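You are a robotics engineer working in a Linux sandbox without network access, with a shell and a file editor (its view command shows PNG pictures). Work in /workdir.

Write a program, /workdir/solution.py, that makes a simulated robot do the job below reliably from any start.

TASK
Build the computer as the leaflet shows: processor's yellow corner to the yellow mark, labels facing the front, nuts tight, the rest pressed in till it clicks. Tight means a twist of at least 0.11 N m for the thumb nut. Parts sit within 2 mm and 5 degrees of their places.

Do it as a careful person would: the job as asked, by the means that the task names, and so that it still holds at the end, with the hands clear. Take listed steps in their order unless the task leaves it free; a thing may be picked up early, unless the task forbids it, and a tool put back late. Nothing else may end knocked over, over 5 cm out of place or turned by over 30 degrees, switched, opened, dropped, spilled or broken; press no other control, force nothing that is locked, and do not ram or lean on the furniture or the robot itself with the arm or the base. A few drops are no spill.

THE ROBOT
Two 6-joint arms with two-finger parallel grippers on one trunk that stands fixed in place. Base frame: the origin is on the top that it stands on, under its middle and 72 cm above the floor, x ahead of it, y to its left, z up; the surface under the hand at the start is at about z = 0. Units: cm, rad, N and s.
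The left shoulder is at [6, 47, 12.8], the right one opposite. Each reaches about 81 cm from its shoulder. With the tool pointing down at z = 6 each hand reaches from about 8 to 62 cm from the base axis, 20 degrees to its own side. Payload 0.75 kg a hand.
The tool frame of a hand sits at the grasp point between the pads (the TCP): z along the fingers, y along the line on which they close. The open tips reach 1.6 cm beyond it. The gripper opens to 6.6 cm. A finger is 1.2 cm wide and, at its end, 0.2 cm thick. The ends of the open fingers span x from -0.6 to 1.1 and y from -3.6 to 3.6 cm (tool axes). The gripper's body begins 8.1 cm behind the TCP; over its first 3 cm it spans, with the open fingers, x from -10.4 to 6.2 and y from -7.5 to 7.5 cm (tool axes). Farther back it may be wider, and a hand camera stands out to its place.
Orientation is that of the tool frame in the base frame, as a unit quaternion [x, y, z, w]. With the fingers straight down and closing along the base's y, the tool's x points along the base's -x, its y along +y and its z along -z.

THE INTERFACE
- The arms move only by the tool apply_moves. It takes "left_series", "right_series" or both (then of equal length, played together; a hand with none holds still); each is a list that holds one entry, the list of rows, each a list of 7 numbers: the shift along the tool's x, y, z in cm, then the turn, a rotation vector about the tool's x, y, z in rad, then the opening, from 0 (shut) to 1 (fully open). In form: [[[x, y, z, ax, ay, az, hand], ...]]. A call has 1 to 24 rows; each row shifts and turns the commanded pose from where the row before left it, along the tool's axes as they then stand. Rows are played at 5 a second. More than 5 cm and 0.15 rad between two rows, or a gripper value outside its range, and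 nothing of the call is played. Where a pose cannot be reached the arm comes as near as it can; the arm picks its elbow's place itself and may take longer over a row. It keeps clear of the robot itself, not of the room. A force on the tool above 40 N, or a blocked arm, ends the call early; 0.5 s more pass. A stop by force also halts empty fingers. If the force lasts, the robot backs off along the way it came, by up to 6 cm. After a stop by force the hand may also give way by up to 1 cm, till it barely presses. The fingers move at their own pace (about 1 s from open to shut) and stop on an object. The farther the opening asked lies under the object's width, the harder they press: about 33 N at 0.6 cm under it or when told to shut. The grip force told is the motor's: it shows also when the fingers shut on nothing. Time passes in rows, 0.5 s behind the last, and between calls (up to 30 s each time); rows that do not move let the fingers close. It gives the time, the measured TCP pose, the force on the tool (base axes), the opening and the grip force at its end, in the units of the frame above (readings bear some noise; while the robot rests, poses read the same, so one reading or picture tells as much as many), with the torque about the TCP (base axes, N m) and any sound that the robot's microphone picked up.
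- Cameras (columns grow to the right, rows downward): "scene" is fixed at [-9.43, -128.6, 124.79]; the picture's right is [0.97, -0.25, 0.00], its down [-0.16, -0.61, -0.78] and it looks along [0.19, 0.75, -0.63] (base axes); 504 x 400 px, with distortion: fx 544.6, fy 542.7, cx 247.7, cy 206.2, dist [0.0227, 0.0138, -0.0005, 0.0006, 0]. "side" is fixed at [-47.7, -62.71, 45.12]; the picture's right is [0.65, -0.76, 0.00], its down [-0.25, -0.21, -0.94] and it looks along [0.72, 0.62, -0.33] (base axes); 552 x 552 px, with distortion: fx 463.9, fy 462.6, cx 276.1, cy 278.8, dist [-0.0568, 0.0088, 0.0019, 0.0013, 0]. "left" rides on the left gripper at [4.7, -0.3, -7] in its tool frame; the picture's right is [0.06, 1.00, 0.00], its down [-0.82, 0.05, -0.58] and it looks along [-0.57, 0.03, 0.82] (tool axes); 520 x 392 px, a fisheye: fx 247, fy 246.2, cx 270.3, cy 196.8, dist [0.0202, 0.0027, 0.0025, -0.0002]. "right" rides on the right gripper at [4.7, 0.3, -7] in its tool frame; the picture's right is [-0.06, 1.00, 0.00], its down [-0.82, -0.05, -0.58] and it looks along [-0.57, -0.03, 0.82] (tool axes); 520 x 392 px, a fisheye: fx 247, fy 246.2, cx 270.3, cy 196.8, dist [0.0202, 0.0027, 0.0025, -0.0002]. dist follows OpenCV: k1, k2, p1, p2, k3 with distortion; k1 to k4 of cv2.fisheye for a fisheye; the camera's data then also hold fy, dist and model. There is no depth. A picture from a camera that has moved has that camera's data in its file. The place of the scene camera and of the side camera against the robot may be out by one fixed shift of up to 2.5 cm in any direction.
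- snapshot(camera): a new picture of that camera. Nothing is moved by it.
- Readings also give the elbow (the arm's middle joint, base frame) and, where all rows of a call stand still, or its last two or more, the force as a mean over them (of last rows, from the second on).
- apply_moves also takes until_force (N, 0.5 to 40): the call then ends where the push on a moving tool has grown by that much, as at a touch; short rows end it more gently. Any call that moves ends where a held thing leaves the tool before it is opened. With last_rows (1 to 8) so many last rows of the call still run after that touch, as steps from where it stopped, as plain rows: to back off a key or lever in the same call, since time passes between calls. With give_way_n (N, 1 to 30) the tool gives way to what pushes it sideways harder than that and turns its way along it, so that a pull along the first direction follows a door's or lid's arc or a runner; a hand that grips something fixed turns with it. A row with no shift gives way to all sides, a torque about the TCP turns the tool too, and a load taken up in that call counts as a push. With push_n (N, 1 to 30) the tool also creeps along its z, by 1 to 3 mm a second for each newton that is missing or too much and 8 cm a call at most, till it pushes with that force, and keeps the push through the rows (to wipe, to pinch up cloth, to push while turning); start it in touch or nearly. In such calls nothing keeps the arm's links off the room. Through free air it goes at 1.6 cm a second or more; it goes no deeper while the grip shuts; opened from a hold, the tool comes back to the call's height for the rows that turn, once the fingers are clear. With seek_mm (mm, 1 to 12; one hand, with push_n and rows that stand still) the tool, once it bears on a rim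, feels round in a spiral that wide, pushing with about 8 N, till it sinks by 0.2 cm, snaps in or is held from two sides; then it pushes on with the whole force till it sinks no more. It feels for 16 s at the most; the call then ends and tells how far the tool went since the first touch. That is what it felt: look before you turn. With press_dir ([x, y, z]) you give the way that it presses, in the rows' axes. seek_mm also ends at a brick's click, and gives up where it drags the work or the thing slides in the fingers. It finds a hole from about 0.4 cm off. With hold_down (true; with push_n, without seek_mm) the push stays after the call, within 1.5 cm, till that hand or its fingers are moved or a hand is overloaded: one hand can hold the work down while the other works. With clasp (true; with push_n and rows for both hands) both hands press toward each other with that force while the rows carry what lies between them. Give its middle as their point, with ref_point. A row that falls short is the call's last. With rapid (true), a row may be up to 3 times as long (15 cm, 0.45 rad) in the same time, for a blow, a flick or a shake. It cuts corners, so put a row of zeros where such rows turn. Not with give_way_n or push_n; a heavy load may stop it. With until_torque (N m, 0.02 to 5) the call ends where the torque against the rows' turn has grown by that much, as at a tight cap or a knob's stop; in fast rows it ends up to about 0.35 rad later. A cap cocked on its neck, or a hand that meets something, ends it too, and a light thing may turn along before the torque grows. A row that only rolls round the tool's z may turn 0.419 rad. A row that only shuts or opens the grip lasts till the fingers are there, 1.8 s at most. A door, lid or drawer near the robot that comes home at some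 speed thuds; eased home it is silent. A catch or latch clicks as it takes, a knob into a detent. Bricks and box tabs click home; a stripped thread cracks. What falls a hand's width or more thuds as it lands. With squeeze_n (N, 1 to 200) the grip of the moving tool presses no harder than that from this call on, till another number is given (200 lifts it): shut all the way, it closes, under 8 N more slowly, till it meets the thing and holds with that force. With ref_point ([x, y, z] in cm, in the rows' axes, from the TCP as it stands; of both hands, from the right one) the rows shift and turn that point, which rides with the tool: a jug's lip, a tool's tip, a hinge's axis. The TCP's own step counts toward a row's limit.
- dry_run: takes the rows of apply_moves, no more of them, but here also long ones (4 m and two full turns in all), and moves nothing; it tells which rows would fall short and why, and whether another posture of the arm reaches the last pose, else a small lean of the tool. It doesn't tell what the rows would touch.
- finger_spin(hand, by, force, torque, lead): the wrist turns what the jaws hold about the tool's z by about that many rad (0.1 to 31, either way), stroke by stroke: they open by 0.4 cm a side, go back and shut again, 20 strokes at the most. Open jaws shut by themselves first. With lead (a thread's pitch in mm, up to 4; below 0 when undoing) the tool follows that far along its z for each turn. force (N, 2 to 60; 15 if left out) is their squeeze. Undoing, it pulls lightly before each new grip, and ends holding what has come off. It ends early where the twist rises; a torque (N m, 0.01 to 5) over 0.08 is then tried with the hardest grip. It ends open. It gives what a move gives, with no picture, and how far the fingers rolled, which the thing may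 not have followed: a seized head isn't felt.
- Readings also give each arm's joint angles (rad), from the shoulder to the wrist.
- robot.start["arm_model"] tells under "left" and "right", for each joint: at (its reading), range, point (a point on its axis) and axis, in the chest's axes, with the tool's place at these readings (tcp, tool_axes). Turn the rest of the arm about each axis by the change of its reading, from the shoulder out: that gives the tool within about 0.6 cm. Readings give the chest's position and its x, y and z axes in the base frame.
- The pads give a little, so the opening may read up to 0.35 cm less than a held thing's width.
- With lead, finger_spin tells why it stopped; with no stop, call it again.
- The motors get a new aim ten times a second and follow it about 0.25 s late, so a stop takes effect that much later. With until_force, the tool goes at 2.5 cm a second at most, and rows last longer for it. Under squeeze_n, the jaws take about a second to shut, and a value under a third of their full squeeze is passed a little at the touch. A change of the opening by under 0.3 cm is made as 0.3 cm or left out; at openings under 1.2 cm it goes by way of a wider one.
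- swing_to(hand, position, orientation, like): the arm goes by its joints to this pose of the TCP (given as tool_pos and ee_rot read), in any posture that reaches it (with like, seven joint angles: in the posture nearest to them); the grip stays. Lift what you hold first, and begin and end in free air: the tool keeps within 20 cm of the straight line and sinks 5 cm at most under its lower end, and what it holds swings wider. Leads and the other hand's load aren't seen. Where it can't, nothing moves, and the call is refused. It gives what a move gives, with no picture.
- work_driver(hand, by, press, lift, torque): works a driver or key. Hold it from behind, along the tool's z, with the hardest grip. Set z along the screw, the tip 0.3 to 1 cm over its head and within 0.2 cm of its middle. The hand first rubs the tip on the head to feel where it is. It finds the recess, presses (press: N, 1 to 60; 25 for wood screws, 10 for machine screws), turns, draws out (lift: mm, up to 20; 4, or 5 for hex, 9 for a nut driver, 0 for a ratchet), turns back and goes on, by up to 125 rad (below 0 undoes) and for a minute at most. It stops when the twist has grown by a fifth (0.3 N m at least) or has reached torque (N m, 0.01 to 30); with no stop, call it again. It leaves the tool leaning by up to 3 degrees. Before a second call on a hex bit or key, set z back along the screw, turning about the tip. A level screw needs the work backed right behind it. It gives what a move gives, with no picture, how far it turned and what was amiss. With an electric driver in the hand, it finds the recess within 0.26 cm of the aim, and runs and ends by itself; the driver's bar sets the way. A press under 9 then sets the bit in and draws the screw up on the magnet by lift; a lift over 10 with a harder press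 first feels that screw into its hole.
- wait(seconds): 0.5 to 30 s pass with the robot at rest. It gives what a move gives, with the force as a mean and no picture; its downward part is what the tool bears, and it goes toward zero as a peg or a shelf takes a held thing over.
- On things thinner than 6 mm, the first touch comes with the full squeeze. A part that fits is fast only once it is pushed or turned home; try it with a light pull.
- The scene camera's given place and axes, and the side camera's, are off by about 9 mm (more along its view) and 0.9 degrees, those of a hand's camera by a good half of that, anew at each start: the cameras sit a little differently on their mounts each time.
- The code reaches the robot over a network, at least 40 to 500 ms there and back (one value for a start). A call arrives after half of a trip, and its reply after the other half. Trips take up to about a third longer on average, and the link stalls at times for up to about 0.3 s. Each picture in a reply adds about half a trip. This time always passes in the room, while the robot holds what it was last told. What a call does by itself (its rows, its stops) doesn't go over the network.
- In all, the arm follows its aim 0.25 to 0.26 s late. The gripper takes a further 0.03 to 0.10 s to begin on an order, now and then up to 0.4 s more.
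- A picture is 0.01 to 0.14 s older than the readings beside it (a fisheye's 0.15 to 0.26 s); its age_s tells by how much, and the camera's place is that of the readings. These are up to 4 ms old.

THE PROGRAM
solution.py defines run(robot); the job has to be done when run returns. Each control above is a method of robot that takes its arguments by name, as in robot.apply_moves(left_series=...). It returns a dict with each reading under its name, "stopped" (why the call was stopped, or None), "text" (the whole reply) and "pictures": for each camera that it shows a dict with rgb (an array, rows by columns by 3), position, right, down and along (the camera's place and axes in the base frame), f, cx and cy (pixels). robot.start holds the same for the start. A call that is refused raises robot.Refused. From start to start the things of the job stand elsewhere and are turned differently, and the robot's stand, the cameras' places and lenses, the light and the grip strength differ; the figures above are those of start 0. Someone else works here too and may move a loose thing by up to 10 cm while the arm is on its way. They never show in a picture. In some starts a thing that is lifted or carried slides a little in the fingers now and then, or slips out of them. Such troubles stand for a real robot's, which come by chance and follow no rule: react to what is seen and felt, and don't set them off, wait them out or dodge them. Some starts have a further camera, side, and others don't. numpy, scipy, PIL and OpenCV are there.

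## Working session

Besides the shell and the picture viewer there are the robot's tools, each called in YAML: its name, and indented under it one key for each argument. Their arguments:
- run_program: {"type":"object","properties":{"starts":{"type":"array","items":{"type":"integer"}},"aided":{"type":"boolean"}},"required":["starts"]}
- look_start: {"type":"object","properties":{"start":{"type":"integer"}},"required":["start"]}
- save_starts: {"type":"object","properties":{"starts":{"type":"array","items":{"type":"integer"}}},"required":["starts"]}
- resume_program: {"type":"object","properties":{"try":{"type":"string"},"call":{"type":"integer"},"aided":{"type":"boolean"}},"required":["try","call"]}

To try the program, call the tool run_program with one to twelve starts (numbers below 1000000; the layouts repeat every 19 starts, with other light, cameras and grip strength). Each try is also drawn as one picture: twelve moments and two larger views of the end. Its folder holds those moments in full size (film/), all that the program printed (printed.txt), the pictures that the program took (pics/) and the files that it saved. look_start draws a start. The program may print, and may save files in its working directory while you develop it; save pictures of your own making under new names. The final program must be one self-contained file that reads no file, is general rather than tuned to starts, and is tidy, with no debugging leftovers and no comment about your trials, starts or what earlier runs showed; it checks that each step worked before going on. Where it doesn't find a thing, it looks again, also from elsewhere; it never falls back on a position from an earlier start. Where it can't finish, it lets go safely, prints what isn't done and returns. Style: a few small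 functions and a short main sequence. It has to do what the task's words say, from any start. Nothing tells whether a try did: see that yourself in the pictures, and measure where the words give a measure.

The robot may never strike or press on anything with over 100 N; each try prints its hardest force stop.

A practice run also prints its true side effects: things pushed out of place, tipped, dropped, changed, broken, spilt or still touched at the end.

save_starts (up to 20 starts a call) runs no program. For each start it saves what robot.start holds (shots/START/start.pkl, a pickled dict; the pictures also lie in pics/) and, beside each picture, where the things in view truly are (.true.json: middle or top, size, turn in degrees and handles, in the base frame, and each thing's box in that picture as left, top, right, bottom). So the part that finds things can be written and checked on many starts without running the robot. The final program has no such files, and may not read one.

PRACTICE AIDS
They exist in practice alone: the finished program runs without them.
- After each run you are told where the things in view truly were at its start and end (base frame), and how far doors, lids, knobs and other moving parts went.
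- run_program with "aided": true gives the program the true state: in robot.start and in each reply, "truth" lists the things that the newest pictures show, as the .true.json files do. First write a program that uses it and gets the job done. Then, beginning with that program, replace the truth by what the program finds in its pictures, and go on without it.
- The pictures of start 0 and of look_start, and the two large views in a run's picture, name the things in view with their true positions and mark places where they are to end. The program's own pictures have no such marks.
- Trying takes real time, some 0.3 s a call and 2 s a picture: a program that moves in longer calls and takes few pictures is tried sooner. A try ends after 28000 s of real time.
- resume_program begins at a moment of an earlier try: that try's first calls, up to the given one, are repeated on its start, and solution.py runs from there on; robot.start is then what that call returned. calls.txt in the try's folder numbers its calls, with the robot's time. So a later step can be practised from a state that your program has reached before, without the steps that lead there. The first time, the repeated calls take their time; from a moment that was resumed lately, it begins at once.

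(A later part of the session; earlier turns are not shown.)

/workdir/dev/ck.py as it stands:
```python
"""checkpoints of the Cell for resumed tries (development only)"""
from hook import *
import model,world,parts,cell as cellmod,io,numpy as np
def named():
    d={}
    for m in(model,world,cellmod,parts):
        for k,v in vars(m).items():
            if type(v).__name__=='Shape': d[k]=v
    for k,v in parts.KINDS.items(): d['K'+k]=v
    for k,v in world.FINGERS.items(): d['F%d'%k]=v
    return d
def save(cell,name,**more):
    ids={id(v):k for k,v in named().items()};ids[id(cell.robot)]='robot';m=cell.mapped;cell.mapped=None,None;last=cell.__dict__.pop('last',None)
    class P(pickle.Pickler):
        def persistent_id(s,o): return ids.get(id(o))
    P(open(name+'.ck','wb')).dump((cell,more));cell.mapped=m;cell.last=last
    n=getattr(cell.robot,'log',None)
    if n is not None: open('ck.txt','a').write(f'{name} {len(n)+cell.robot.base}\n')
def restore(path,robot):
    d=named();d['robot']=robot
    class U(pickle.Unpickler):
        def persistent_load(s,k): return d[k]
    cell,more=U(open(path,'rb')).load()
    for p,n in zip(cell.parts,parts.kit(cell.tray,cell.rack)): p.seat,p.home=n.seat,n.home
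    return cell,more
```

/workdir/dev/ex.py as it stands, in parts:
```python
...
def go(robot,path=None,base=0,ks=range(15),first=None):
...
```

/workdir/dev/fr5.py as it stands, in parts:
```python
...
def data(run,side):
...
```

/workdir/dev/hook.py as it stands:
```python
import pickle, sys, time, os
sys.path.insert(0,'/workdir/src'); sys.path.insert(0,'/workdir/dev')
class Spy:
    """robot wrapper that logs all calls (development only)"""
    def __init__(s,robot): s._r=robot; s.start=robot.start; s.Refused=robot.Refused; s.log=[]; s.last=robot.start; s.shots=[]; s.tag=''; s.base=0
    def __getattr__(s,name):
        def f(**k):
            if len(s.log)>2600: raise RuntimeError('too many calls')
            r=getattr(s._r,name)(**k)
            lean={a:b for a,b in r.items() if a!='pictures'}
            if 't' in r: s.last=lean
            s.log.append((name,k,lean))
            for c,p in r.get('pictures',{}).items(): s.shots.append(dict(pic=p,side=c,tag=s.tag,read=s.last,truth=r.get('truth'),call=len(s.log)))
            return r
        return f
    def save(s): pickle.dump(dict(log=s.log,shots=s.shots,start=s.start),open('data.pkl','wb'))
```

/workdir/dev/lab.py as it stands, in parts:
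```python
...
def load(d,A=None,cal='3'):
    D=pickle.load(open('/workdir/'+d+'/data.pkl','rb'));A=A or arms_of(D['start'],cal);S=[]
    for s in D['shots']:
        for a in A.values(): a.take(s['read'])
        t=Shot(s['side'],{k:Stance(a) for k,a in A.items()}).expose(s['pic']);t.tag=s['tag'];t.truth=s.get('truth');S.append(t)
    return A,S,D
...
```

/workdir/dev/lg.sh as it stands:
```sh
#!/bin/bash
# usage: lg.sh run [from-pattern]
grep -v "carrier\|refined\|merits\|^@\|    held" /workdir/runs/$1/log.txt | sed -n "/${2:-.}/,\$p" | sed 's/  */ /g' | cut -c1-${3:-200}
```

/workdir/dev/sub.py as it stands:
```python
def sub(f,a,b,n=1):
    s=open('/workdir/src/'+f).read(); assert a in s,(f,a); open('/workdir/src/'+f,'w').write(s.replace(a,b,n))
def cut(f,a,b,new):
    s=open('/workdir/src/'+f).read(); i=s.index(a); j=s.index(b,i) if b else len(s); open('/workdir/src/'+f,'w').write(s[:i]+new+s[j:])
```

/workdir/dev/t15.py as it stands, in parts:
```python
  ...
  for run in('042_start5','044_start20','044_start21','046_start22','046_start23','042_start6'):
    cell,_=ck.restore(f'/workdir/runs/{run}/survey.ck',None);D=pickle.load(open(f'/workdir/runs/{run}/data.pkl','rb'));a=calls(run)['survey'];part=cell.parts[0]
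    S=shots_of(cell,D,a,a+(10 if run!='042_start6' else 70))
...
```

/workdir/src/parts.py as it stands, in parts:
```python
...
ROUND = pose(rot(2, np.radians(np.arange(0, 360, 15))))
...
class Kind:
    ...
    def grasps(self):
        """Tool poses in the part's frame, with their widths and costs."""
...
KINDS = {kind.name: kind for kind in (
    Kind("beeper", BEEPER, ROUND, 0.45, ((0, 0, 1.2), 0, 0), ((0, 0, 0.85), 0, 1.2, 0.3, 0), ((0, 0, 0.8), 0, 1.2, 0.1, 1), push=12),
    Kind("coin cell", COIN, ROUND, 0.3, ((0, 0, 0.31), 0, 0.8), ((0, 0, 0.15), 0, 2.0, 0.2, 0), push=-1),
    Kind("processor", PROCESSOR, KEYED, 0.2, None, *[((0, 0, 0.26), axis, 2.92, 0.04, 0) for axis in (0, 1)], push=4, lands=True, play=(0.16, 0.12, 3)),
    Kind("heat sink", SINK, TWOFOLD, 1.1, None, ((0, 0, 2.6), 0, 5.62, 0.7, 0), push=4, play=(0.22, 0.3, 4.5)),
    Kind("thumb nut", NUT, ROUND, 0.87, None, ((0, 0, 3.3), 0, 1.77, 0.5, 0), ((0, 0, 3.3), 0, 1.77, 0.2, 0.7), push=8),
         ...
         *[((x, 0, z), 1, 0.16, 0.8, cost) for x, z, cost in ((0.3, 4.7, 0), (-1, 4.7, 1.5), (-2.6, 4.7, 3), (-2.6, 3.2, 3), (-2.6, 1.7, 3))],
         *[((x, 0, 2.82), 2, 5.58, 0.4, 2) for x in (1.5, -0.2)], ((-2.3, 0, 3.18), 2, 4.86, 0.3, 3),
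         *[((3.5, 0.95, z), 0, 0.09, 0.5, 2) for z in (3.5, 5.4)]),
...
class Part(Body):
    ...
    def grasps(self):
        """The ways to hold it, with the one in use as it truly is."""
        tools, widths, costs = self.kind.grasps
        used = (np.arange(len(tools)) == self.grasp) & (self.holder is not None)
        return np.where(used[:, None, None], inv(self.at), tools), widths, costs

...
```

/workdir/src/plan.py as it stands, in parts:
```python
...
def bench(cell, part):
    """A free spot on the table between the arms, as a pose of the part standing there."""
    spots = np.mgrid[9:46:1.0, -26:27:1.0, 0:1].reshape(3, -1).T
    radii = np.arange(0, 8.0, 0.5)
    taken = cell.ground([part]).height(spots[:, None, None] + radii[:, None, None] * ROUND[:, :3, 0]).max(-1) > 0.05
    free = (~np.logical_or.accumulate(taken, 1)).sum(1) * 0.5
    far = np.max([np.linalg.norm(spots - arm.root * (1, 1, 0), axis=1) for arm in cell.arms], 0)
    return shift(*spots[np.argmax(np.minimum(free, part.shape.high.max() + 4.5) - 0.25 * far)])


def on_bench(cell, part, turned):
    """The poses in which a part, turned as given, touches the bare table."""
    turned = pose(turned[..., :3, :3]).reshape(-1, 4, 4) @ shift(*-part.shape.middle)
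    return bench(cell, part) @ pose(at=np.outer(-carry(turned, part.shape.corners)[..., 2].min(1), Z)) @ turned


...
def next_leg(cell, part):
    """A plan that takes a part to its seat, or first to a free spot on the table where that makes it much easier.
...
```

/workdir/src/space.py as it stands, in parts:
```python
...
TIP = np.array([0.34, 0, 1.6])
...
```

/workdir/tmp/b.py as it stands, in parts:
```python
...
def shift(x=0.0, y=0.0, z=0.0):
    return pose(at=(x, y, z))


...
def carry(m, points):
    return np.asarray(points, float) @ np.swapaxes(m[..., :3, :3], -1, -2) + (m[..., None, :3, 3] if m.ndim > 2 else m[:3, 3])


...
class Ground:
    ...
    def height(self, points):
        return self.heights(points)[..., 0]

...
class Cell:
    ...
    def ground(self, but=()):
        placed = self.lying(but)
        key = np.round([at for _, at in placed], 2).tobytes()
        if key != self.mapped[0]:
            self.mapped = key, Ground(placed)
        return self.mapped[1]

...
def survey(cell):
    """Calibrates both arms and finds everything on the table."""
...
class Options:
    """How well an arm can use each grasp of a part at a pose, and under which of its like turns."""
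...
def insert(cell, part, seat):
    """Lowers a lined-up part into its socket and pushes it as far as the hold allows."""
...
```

View /workdir/tmp/m.png

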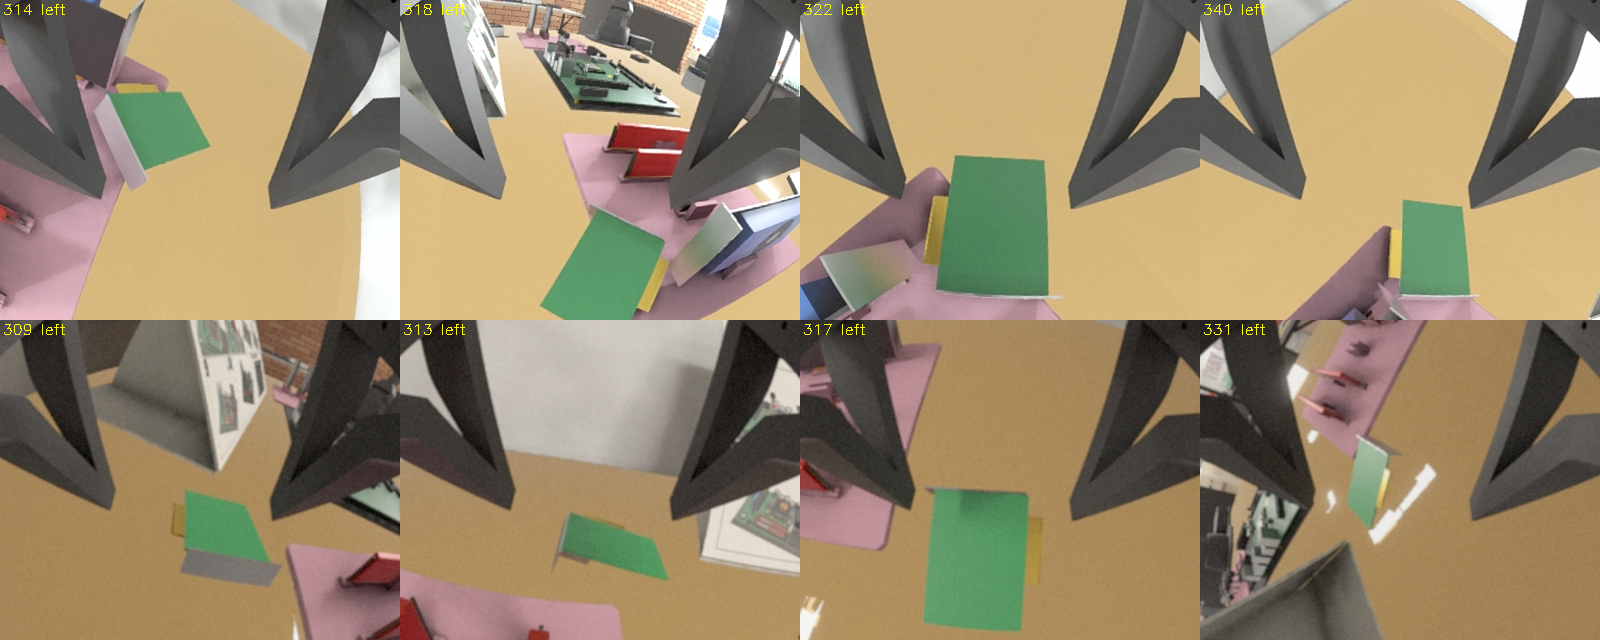

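```bash
cd /workdir/dev; cat > t24.py <<'E'
from t15 import *
import glob
for f in sorted(glob.glob('/workdir/runs/0[1-9]*/data.pkl')):
    D=pickle.load(open(f,'rb'))
    if not isinstance(D,dict) or 'log' not in D: continue
    L=D['log']
    for i,(name,k,r) in enumerate(L[:-3]):
        if name!='apply_moves': continue
        s='left' if 'left_series' in k else 'right'
        if s+'_series' not in k: continue
        prev=next((x[2] for x in L[:i][::-1] if 't' in x[2]),r)
        if 'left the tool' in (r['stopped'] or ''): print(f.split('/')[3],i,'LOST',s,prev[s+'_grip_width'],np.array(r[s+'_tool_pos']),r['stopped'][8:18],len(k[s+'_series'][0]))
        if s=='left' and k[s+'_series'][0][-1][6]==0 and prev[s+'_grip_width']>r[s+'_grip_width']+.3 and 4.5<r[s+'_grip_width']<5.56 and r[s+'_tool_pos'][1]>10:
            print(f.split('/')[3],i,'grip',r[s+'_grip_width'],r[s+'_grip_force'],np.array(r[s+'_tool_pos']),'then',[x[2].get(s+'_grip_width') for x in L[i+1:i+3]])
E
python t24.py; grep -h "held " ../runs/0[34]*/log.txt | grep " 2.8 *\]\|3.1[0-9]\]" | head -12
```

```text
025_start14 20 LOST left 1.5 [39.02  0.83  9.1 ] in row 4 ( 7
038_start3 611 LOST right 1.68 [37.89  0.47 12.13] in row 3 ( 3
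038_start3 1685 grip 4.75 32.5 [28.9  39.97  2.28] then [4.75, 4.75]
038_start5 155 LOST right 3.61 [ 26.75 -22.44   2.56] in row 3 ( 3
038_start5 4074 grip 5.49 32.7 [48.92 42.8   2.07] then [5.49, 5.49]
041_start5 295 grip 5.49 33.2 [48.99 42.96  2.08] then [5.49, 5.49]
042_start5 3857 LOST left 1.46 [34.03  9.92  8.16] in row 3 ( 15
042_start5 3912 LOST left 1.65 [26.55  5.52 11.81] in row 10  19
046_start22 1184 grip 4.76 32.5 [28.78 39.76  2.28] then [4.76, 4.76]
046_start23 1108 grip 5.48 32.8 [37.43 36.17  2.23] then [5.48, 5.48]
050_start24 332 grip 5.47 32.8 [49.05 42.91  2.28] then [0.0, 0.0]
050_start24 333 LOST left 5.47 [49.11 42.84  6.17] in row 6 ( 6
050_start24 353 grip 5.47 32.6 [48.98 43.05  2.54] then [5.47, 5.47]
050_start25 323 grip 5.49 33.1 [45.36 26.16  2.67] then [0.0, 0.0]
050_start25 324 LOST left 5.49 [45.46 26.03  6.79] in row 5 ( 5
050_start25 344 grip 5.49 33.0 [45.1  23.24  2.02] then [5.49, 5.49]
    held 173 208 [-2.43  0.21  3.17] [-0.2   0.81 -0.64]
    held 54 77 [ 0.02 -0.32  3.12] [-0.25 -0.15  0.02]
    held 267 303 [-0.16  0.53  2.8 ] [-0.08  0.42 -0.61]
    held 281 303 [-0.3   0.47  2.8 ] [0.07 0.22 0.18]
    held 17 31 [-0.   -0.15  3.13] [0.23 0.1  0.03]
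    held 31 33 [0.01 0.15 2.8 ] [0.73 0.04 0.01]
    held 10 43 [ 0.   -0.01  2.8 ] [ 2.59  0.09 -0.  ]
    held 268 297 [-2.3   0.27  3.18] [ 0.1  -1.91  0.  ]
    held 249 300 [-0.44  0.24  2.8 ] [-0.34 -0.26 -0.5 ]
```

```bash
cd /workdir/dev; cat > e.py <<'E'
from sub import *
cut('plan.py','''    radii = np.arange(0, 8.0, 0.5)''','def on_bench(','''    radii = np.arange(0, 11.0, 0.5)
    heights = cell.ground([part]).height(spots[:, None, None] + radii[:, None, None] * ROUND[:, :3, 0]).max(-1)
    low, tall = (0.5 * (~np.logical_or.accumulate(heights > limit, 1)).sum(1) for limit in (0.05, 7))
    far = np.max([np.linalg.norm(spots - arm.root * (1, 1, 0), axis=1) for arm in cell.arms], 0)
    return shift(*spots[np.argmax(np.minimum(low, part.shape.high.max() + 4.5) + tall - 0.25 * far)])


''')
sub('parts.py','''*[((x, 0, 2.82), 2, 5.58, 0.4, 2) for x in (1.5, -0.2)], ((-2.3, 0, 3.18), 2, 4.86, 0.3, 3),''',
'''*[((x, 0, 2.82), 2, 5.58, depth, cost) for x, depth, cost in ((1.2, 0.8, 2), (-0.2, 0.6, 2), (0.5, 0.25, 4))], ((-2.3, 0, 3.18), 2, 4.86, 0.3, 3),''')
E
python e.py; cat > t22.py <<'E'
from t15 import *
for run in('050_start24','050_start25','046_start22'):
    cell,_=ck.restore(f'/workdir/runs/{run}/survey.ck',None)
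    for p in cell.parts: p.kind=KINDS[p.name]
    print(run,[bench(cell,cell.parts[k])[:2,3] for k in(0,1,4,11)])
    part=cell.parts[1];p,f=next_leg(cell,part);print(p.cost,f)
    part.put(bench(cell,part),.3,.05);p,f=next_leg(cell,part);print(p.cost,f,p.chain)
    part=cell.parts[11];t=time.time();p,f=next_leg(cell,part);print(p.cost,[(a.side,carry(part.kind.grasps[0][i],TIP)) for a,i in p.chain],time.time()-t)
E
python t22.py; grep -h "^coin" ../runs/046*/log.txt
```

```text
050_start24 [array([17.,  0.]), array([17., -3.]), array([15., -7.]), array([ 13., -10.])]
2.292805516188274 False
11.09133032992705 True [(<arm.Arm object at 0x7ff5cf994590>, np.int64(2))]
18.029815487795126 [('left', array([0.54, 0.25, 2.82])), ('right', array([-2.2 , -0.28,  3.18])), ('left', array([0.16, 0.  , 3.91]))] 1.7898616790771484
050_start25 [array([14., -9.]), array([14., -9.]), array([ 10., -13.]), array([  9., -14.])]
7.114252737634917 True
11.534078795271293 True [(<arm.Arm object at 0x7ff5d1e33390>, np.int64(7))]
14.861605508207187 [('left', array([0.93, 0.75, 2.82])), ('right', array([-2.33,  0.  ,  2.45])), ('left', array([0.3, 0. , 3.9]))] 1.5937960147857666
046_start22 [array([17.,  0.]), array([17.,  0.]), array([15., -7.]), array([13., 10.])]
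2.3333962538500073 False
11.000624522022942 True [(<arm.Arm object at 0x7ff5d1e65f30>, np.int64(2))]
coin cell r 2.8 tilt 10 relay
coin cell l 6.8 tilt 10 
coin cell r 2.8 tilt 10 relay
coin cell l 9.8 tilt 10 Traceback (most recent call last):
  File "/workdir/dev/t22.py", line 8, in <module>
    part=cell.parts[11];t=time.time();p,f=next_leg(cell,part);print(p.cost,[(a.side,carry(part.kind.grasps[0][i],TIP)) for a,i in p.chain],time.time()-t)
                                          ~~~~~~~~^^^^^^^^^^^
  File "/workdir/src/plan.py", line 155, in next_leg
    raise Trouble(f"no way to hold the {part.name}")
arm.Trouble: no way to hold the network card
```

```bash
cd /workdir/dev; cat > e.py <<'E'
from sub import *
sub('parts.py','''*[((x, 0, 2.82), 2, 5.58, depth, cost) for x, depth, cost in ((1.2, 0.8, 2), (-0.2, 0.6, 2), (0.5, 0.25, 4))], ((-2.3, 0, 3.18), 2, 4.86, 0.3, 3),''',
'''*[((x, 0, 2.82), 2, 5.58, depth, cost) for x in (1.5, -0.2) for depth, cost in ((0.75, 2), (0.45, 3))],
         *[((-2.3, 0, 3.18), 2, 4.86, depth, cost) for depth, cost in ((0.6, 2.5), (0.3, 3.5))],''')
E
python e.py; cat > t22.py <<'E'
from t15 import *
import glob
for f in sorted(glob.glob('/workdir/runs/0*/survey.ck'))[-14:]:
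    try: cell,_=ck.restore(f,None)
    except Exception as e: print(f,e);continue
    for p in cell.parts: p.kind=KINDS[p.name];p.__dict__={**dict(proofs=[],tried=[],presses=0),**p.__dict__}
    cell.stand.shape=STAND
    part=cell.parts[11];t=time.time()
    if part.base is None: continue
    try: p,_=next_leg(cell,part);r=round(p.cost,1),[(a.side[0],carry(part.kind.grasps[0][i],TIP)) for a,i in p.chain][:1]
    except Trouble as e: r=e
    print(f.split('/')[3],part.at[:3,3],part.at[:3,1],carry(part.at,part.shape.corners)[:,2].min().round(2),r,round(time.time()-t))
E
python t22.py
```

```text
035_start3 [29.05 44.04  1.53] [-0.18  0.22 -0.96] 0.43 no way to hold the network card 2
036_start14 [28.21 40.21  0.5 ] [-0.42  0.91 -0.02] 0.48 (np.float64(0.3), [('l', array([0.3, 0. , 3.9]))]) 0
038_start3 [29.1  44.06  1.51] [-0.18  0.21 -0.96] 0.45 no way to hold the network card 2
038_start5 [46.4  44.11  1.43] [-0.28 -0.27 -0.92] -0.01 (np.float64(16.7), [('l', array([-0.2 ,  0.45,  2.82]))]) 2
041_start14 [28.21 40.17  0.57] [-0.42  0.91 -0.03] 0.55 (np.float64(0.3), [('l', array([0.3, 0. , 3.9]))]) 0
041_start5 [46.53 44.    1.48] [-0.29 -0.26 -0.92] 0.01 (np.float64(16.7), [('l', array([-0.2 ,  0.45,  2.82]))]) 2
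042_start5 [46.49 44.06  1.46] [-0.28 -0.27 -0.92] 0.01 (np.float64(16.7), [('l', array([-0.2 ,  0.45,  2.82]))]) 2
042_start6 [48.86 24.69  1.08] [-0.06  0.26 -0.96] 0.05 (np.float64(14.9), [('l', array([1.24, 0.7 , 2.82]))]) 2
044_start20 [45.11 25.91  1.24] [ 0.12 -0.11 -0.99] 0.12 (np.float64(14.9), [('l', array([1.37, 0.74, 2.82]))]) 2
044_start21 [44.2  14.47  0.93] [-0.01 -0.27 -0.96] -0.14 (np.float64(24.3), [('l', array([-2.4 ,  0.28,  3.18]))]) 2
046_start22 [29.04 44.    1.64] [-0.18  0.23 -0.96] 0.53 no way to hold the network card 2
046_start23 [35.4  38.23  1.78] [-0.24 -0.14 -0.96] 0.09 (np.float64(15.0), [('l', array([1.37, 0.74, 2.82]))]) 2
050_start24 [46.42 44.    1.43] [-0.27 -0.27 -0.92] 0.01 (np.float64(16.7), [('l', array([-0.2 ,  0.45,  2.82]))]) 2
050_start25 [48.83 24.78  1.13] [-0.06  0.26 -0.96] 0.06 (np.float64(14.9), [('l', array([1.24, 0.7 , 2.82]))]) 2
```

```bash
cd /workdir/dev; cat > t22.py <<'E'
from t15 import *
cell,_=ck.restore('/workdir/runs/046_start22/survey.ck',None);part=cell.parts[11];part.kind=KINDS[part.name];part.tried=[];old=cell.stand.shape;at=part.at;T=part.kind.grasps[0]
def show(tag):
    cell.mapped=(None,None);o=Options(cell,cell.arms[0],part,part.at,4,0);ok=np.argsort(o.cost)[:4]
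    print(tag,np.isfinite(o.cost).sum(),[(round(float(o.cost[i]),1),carry(T[i],TIP)) for i in ok if np.isfinite(o.cost[i])])
show('old');cell.stand.shape=STAND;show('new')
c2,_=ck.restore('/workdir/runs/046_start22/in10.ck',None)
cell=c2;part=cell.parts[11];part.kind=KINDS[part.name];cell.stand.shape=STAND;show('after memory')
p,_=next_leg(cell,part);print(p.cost)
E
python t22.py
```

```text
old 0 []
new 0 []
after memory 4 [(13.1, array([-2.25,  0.3 ,  3.18])), (14.2, array([-2.25,  0.3 ,  3.18])), (15.9, array([-2.3 ,  0.3 ,  3.18])), (16.5, array([-2.2 ,  0.28,  3.18]))]
33.24985522827569
```

```bash
cd /workdir; cat > solution.py <<'E'
import sys; sys.path.insert(0,'/workdir/dev')
from ex import *
def run(robot): go(robot)
E
cp solution.py dev/whole.py
```

```text
(no output)
```

run_program:
  starts: [27,28]

```text
start 27: the program ran to its end; ended at 577 s after 276 calls; force stops 0; side effects: none; picture: runs/051_start27/film.png
truly, at the start (base frame, cm): processor middle [25.8, -21.4, 1.5], turned -6.0 degrees; heat sink middle [60.6, -23.6, 1.7], turned 21.0 degrees; thumb nut middle [31.6, -19.0, 2.6], turned -86.0 degrees; thumb nut middle [31.9, -22.5, 2.6], turned -86.0 degrees; thumb nut middle [32.1, -26.0, 2.6], turned -86.0 degrees; thumb nut middle [33.7, -39.0, 1.0], turned -109.0 degrees; cooling fan middle [12.0, -20.3, 0.8], turned -61.0 degrees; memory stick middle [33.5, 31.1, 2.3], turned -1.0 degrees; memory stick middle [33.5, 26.6, 2.3], turned -1.0 degrees; graphics card middle [33.6, 41.2, 4.1], turned -91.0 degrees; network card middle [25.7, 48.4, 0.4], turned -4.0 degrees; disk drive middle [36.6, -33.2, 5.6], turned -86.0 degrees; disk drive middle [41.2, -32.9, 5.6], turned -86.0 degrees; coin cell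 middle [26.0, -26.2, 1.5], turned -86.0 degrees; beeper middle [29.7, -34.7, 1.2], turned -166.0 degrees; mainboard frame middle [33.8, 4.0, 2.5], turned -90.0 degrees
truly, at the end (base frame, cm): processor middle [25.1, -21.7, 1.5], turned 1.0 degrees; heat sink middle [60.6, -23.6, 1.7], turned 21.0 degrees; thumb nut middle [30.7, -18.6, 2.6], turned -79.0 degrees; thumb nut middle [31.3, -22.1, 2.6], turned -79.0 degrees; thumb nut middle [32.0, -25.5, 2.6], turned -79.0 degrees; thumb nut middle [35.4, -39.5, 0.9], turned -19.0 degrees; cooling fan middle [12.0, -20.3, 0.8], turned -61.0 degrees; memory stick middle [33.5, 31.1, 2.3], turned -1.0 degrees; memory stick middle [33.5, 26.6, 2.3], turned -1.0 degrees; graphics card middle [33.6, 41.2, 4.1], turned -91.0 degrees; network card middle [25.7, 48.4, 0.4], turned -4.0 degrees; disk drive middle [37.4, -32.1, 5.6], turned -79.0 degrees; disk drive middle [41.9, -31.2, 5.6], turned -79.0 degrees; coin cell middle [16.2, 8.0, 0.2], turned -39.0 degrees; beeper middle [25.8, 13.7, 2.6], turned -166.0 degrees; mainboard frame middle [33.8, 4.0, 2.5], turned -90.0 degrees
unseen []
coin cell: trying again, as the coin cell is not where it was
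coin cell: trying again, as no way to hold the coin cell
coin cell: trying again, as no way to hold the coin cell
coin cell: trying again, as no way to hold the coin cell
coin cell: trying again, as no way to hold the coin cell
CAPPED at trouble1e
real 248

start 28: the program ran to its end; ended at 2171 s after 1236 calls; force stops 0; side effects: none; picture: runs/051_start28/film.png
truly, at the start (base frame, cm): processor middle [27.2, -24.0, 1.5], turned -9.0 degrees; heat sink middle [11.2, -28.2, 1.7], turned -90.0 degrees; thumb nut middle [33.1, -21.8, 2.6], turned -89.0 degrees; thumb nut middle [33.2, -25.3, 2.6], turned -89.0 degrees; thumb nut middle [33.3, -28.8, 2.6], turned -89.0 degrees; thumb nut middle [33.4, -32.3, 2.6], turned -89.0 degrees; cooling fan middle [46.6, -39.1, 1.2], turned -88.0 degrees; memory stick middle [33.5, 35.2, 2.3], turned 33.0 degrees; memory stick middle [36.0, 31.4, 2.3], turned 33.0 degrees; graphics card middle [28.0, 43.7, 4.1], turned -57.0 degrees; network card middle [47.1, 5.5, 0.4], turned 88.0 degrees; disk drive middle [37.5, -36.2, 5.6], turned -89.0 degrees; disk drive middle [42.1, -36.1, 5.6], turned -89.0 degrees; coin cell middle [27.2, -28.8, 1.5], turned -89.0 degrees; beeper middle [15.1, 0.1, 0.6], turned -128.0 degrees; mainboard frame middle [33.8, 4.0, 2.5], turned -90.0 degrees
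truly, at the end (base frame, cm): processor middle [35.4, 4.9, 2.5], turned -90.0 degrees; heat sink middle [35.4, 4.9, 4.4], turned 90.0 degrees; thumb nut middle [38.4, 9.5, 5.3], turned 42.0 degrees; thumb nut middle [32.5, 0.1, 5.3], turned -131.0 degrees; thumb nut middle [32.4, 9.5, 5.3], turned 17.0 degrees; thumb nut middle [38.5, 0.1, 5.3], turned -35.0 degrees; cooling fan middle [35.4, 4.9, 6.5], turned -180.0 degrees; memory stick middle [33.5, 35.2, 2.3], turned 33.0 degrees; memory stick middle [23.4, 5.1, 1.5], turned -90.0 degrees; graphics card middle [28.0, 43.7, 4.1], turned -57.0 degrees; network card middle [47.1, 5.5, 0.4], turned 88.0 degrees; disk drive middle [37.5, -36.3, 5.6], turned -88.0 degrees; disk drive middle [42.1, -36.1, 5.6], turned -88.0 degrees; coin cell middle [27.0, 16.8, 2.4], turned 107.0 degrees; beeper middle [25.6, 13.8, 2.6], turned 70.0 degrees; mainboard frame middle [33.7, 4.1, 2.5], turned -90.0 degrees
unseen []
beeper: trying again, as the beeper has slid in the fingers
processor: trying again, as the processor was missed
memory stick: trying again, as no way to hold the memory stick
memory stick: trying again, as no way to hold the memory stick
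memory stick: trying again, as no way to hold the memory stick
memory stick: trying again, as no way to hold the memory stick
memory stick: trying again, as no way to hold the memory stick
CAPPED at trouble9e
real 1039
```

```bash
cd /workdir; sed 's/  */ /g' runs/051_start27/log.txt | cut -c1-220 | head -48; echo ======; dev/lg.sh 051_start28 . 230
```

```text
 merits [17, 27, 34]
 refined ['32/35', '32/40']
 dot [0.91 0.3 ] [-0. 0. 1.]
beeper r 0.4 tilt 10 relay
 refined ['33/35', '33/40', '32/36']
 straddle 0.45 [-0.06 0.05 0.04] held 21 33 [ 0. -0.09 0.63] [-0.95 0.01 -0.01]
 refined ['33/34', '37/38']
 dot [0.9 0.3] [-0. -0. 1.]
beeper l 0.2 tilt 0 
 refined ['33/34', '28/38', '37/38']
 straddle 0.53 [ 0.05 0.04 -0.05] held 28 32 [-0.01 -0.03 0.47] [0.73 0.02 0.01]
 held 15 31 [-0. -0.04 0.45] [ 0.82 -0. 0. ]
 carrier board 705 0.81
 held 8 31 [-0.01 -0.04 0.46] [0.82 0.01 0.01]
 lined 1 [-0.02 0.04 -0.05] [ 0.1 0. -0.1]
@over0 156
 entered [ 0.05 -0.15 0.03] 0N [ 0.05 -0.13 0.02] 4N [ 0.04 -0.13 0.01] 8N [ 0.05 -0.13 0.01] 12N [ 0.03 -0.13 0.01] 
@let0 164
 0N [ 0.08 -0.14 0.07] 4N [ 0.04 -0.09 0.06] 8N [ 0.07 -0.06 -0.03] CLICK 
@in0 178
 merits [46, 41, 54]
 refined ['31/44', '43/46']
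coin cell r 2.2 tilt 0 relay
 refined ['30/44', '43/46', '38/53']
 straddle 0.69 [ 0.03 -0.01 -0.06] held 31 51 [-0.01 -0.04 -0.07] [ 0.78 0.01 -0. ]
 refined ['32/38', '38/44']
coin cell l 11.2 tilt 0 
 refined ['33/39', '39/44', '0/50']
!! the coin cell is not where it was [None, None]
@trouble1 222
 refined ['0/35', '0/48']
 merits [-1, -1, -1]
 carrier board 1879 0.81
 carrier tray 165 0.25
 moved [ 0.27 0.55 -0.01 -0. 0. 0.12] 0.83
 carrier rack 110 0.73
 refined ['43/45', '32/35']
!! no way to hold the coin cell [None, None]
@trouble1b 257
 refined ['32/36', '39/40']
!! no way to hold the coin cell [None, None]
@trouble1c 263
 refined ['38/39', '33/36']
!! no way to hold the coin cell [None, None]
@trouble1d 270
 refined ['45/46', '28/34']
!! no way to hold the coin cell [None, None]
@trouble1e 276
======
 dot [0.3 0.88] [ 0.03 -0.05 -1. ]
beeper l 0.2 tilt 0 
 slid? True 12 31 28 43 [-0. 0.34 0.21 0.23 0. 0. ]
!! the beeper has slid in the fingers [None, None]
beeper l 2.1 tilt 11 
 lined 2 [0.02 0.04 0.02] [-0.2 0.1 0. ]
 entered [-0.04 -0.1 0.11] 0N [-0.04 -0.1 0.1 ] 4N [-0.04 -0.1 0.09] 8N [-0.04 -0.1 0.09] 12N [-0.03 -0.1 0.08] 
 0N [-0.05 0.02 0.08] 4N [-0.05 0.03 0.05] 8N [-0.08 0.03 -0.04] CLICK 
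coin cell r 2.2 tilt 0 relay
coin cell l 11.2 tilt 0 
 straddle -0.06 [ 0.06 -0.02 0.18] 0N [ 0.08 -0.03 0.35] 4N [ 0.08 -0.04 0.34] 
 lined 1 [-0.01 0.02 0.02] [ 0. -0.1 0.2]
 entered [ 0.04 -0.04 0.21]
 0N [0.07 0.01 0.16] 4N [0.04 0.09 0.06] CLICK 
processor r 0.8 tilt 10 
 straddle 0.83 [0.06 0.06 0.02] width 2.4
!! the processor was missed [None, None]
processor r 1.1 tilt 10 
 lined 1 [-0.03 0. 0.18] [ 0. -0.1 0. ]
 entered [0.01 0.03 0.09] 0N [ 0.01 -0. -0.03] 0N [ 0.01 0.01 -0.03] 4N [ 0.02 0.01 -0.04] 
 seen [ 0.05 -0. 0.3 ]
heat sink r 1.0 tilt 20 
 lined 1 [-0. -0.03 0.03] [-0.1 -0. 0.2]
 entered [-0.05 -0.12 0.39] 0N [-0.08 0.01 0.09] 0N [-0.06 0.06 -0.05] 0N [-0.06 0.06 -0.05] 4N [-0.06 0.05 -0.07] 
 seen [ 0.11 -0.07 0.86]
thumb nut r 0.5 tilt 10 
 lined 1 [-0.01 0.01 0.15] [-0.3 0.2 0.1]
 entered [0.01 0.05 0.85] 0N [0.04 0.06 0.74] 0N [0.04 0.06 0.74] 4N [ 0.04 -0.02 0.46] 4N [ 0.04 -0.03 0.46] 8N [ 0.04 -0.02 0.46] 
 lean 3.1 j3 0.76
 0 2.8 0.03 1 2.9 -0.08 2 2.8 0.10 3 2.8 -0.12 4 2.8 -0.12 5 2.8 0.10 6 0.7 0.24 twists [0.09 0.15 0.16 0.13 0.12 0.12 0.01 0.12 0.12] 1.67
 twists [0.11 0.13 0.16 0.07 0.1 0.19 0.18 0.15 0.12] 1.67
thumb nut r 1.5 tilt 20 
 lined 3 [ 0.01 0. -0.19] [-0.1 0.3 0.2]
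 entered [-0. 0.05 0.66] 0N [0.12 0.03 0.63] 4N [0.05 0.08 0.41] 4N [0.05 0.08 0.41] 8N [0.04 0.06 0.4 ] 
 lean 0.1 j3 1.48
 0 2.8 -0.12 1 2.8 -0.05 2 2.8 -0.00 3 2.8 0.04 4 2.8 -0.12 5 2.8 -0.18 6 1.4 -0.02 twists [0.06 0.08 0.07 0.1 0.07 0.12 0.14 0.1 0.11] 1.65
 twists [0.1 0.14 0.17 0.13 0.08 0.02 0.16 0.14 0.2 ] 1.63
 twists [0.07 0.01 0.07 0.22 0.15 0.08 0.12 0.18 0.23] 1.65
thumb nut r 0.2 tilt 10 
 lined 1 [ 0.03 -0.02 -0.06] [-0.4 -0.1 0.1]
 entered [0.01 0.02 0.39] 0N [0.01 0. 0.4 ] 4N [0.01 0.01 0.4 ] 8N [0.02 0.01 0.39] 
 lean 3.0 j3 1.06
 0 2.8 -0.10 1 2.8 0.01 2 2.8 0.03 3 2.8 0.15 4 2.8 -0.37 5 2.8 -0.23 6 0.9 -0.24 twists [0.06 0.08 0.1 0.14 0.11 0.07 0.04 0.14 0.2 ] 1.68
 twists [0.13 0.05 0.06 0.2 0.18 0.14 0.09 0.11 0.07] 1.67
thumb nut r 0.0 tilt 0 relay
thumb nut l 0.0 tilt 0 
 lined 2 [-0.03 -0.01 0. ] [-0. 0. 0.1]
 entered [0.09 0.1 0.42] 0N [0.09 0.1 0.42] 4N [0.09 0.1 0.41] 8N [0.09 0.1 0.41] 
 lean 0.1 j3 1.28
 0 2.8 -0.05 1 2.8 -0.05 2 2.8 -0.07 3 2.8 -0.09 4 2.8 -0.09 5 2.8 -0.01 6 2.7 0.04 twists [0.14 0.21 0.19 0.24 0.17 0.13 0.13 0.21 0.24] 1.67
 twists [0.06 0.13 0.15 0.19 0.14 0.09 0.09 0.09 0.21] 1.65
fan r 2.5 tilt 10 
 lined 2 [-0. -0. 0.04] [-0. 0.2 -0.4]
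 entered [-0.1 0.11 0.16] 0N [-0.06 0.08 0.32] 4N [-0.05 0.1 0.16] 4N [-0.06 0.09 0.15] 8N [-0.06 0.08 0.16] 12N [-0.05 0.09 0.14] 16N [-0.06 0.08 0.15] 20N [-0.06 0.09 0.02] CLICK 
memory stick l 0.0 tilt 0 
 ## off right [ 0.04 -1.19 -0.38] [ 1.98 -22.73 28.45 5.51 -6.85 -5.41]
 lined 4 [0.03 0. 0.03] [0.1 0.4 0.1]
 entered [-0.22 0.08 1.02] 0N [-0.19 0.07 0.87] 0N [-0.16 0.06 0.7 ] 0N [-0.17 0.05 0.66] 4N [-0.17 0.04 0.56] 8N [-0.16 0.04 0.56] 12N [-0.14 0.03 0.55] 16N [-0.13 0.02 0.55] 20N [-0.13 0.02 0.54] 24N [-0.12 0.02 0.54] 28N [-0.11
 after [-0.27 0.05 0.46 -0.34 0.66 0.16]
 0N [-0.06 0.05 0.23] 4N [-0.04 0.2 -0.22] 4N [-0.19 0.11 -0.87] 
 seen [ 2.45 -1.21 94.44]
!! no way to hold the memory stick [None, None]
 seen [ 2.41 -1.4 96.55]
!! no way to hold the memory stick [None, None]
 seen [ 2.45 -1.47 97.32]
!! no way to hold the memory stick [None, None]
 seen [ 2.47 -1.46 96.8 ]
!! no way to hold the memory stick [None, None]
 seen [ 2.45 -1.5 96.85]
!! no way to hold the memory stick [None, None]
```

```bash
cd /workdir; ls; ls dev src; wc -l src/*.py
```

```text
dev
exp.py
mont.py
pics
runs
shots
solution.py
src
start0
summ.py
tmp
dev:
__pycache__
an.py
base0.py
build.py
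c1.py
c2.py
cal3.pkl
cam0.py
chk.py
ck.py
cm.py
collect.py
e.py
ex.py
fake.py
fitk.py
fr.py
fr2.py
fr3.py
fr4.py
fr5.py
fr6.py
fr7.py
g1.py
g10.py
g11.py
g12.py
g13.py
g14.py
g2.py
g3.py
g4.py
g5.py
g6.py
g7.py
g8.py
g9.py
hook.py
k1.py
k2.py
k3.py
kin0.py
lab.py
lg.py
lg.sh
lj.py
log.txt
o2.py
ortho.py
pj.py
sfm.py
st.py
sub.py
t1.py
t10.py
t11.py
t12.py
t13.py
t14.py
t15.py
t16.py
t17.py
t18.py
t19.py
t2.py
t20.py
t21.py
t22.py
t23.py
t24.py
t3.py
t4.py
t5.py
t6.py
t7.py
t8.py
t9.py
texts.py
v1.py
v10.py
v2.py
v3.py
v5.py
v6.py
v7.py
v8.py
v9.py
whole.py

src:
__pycache__
arm.py
cell.py
finder.py
geo.py
head.txt
model.py
parts.py
plan.py
search.py
solid.py
space.py
survey.py
vision.py
work.py
world.py
   209 src/arm.py
   155 src/cell.py
   263 src/finder.py
    83 src/geo.py
    55 src/model.py
    87 src/parts.py
   156 src/plan.py
   126 src/search.py
   119 src/solid.py
    57 src/space.py
    85 src/survey.py
   154 src/vision.py
   460 src/work.py
    93 src/world.py
  2102 total
```

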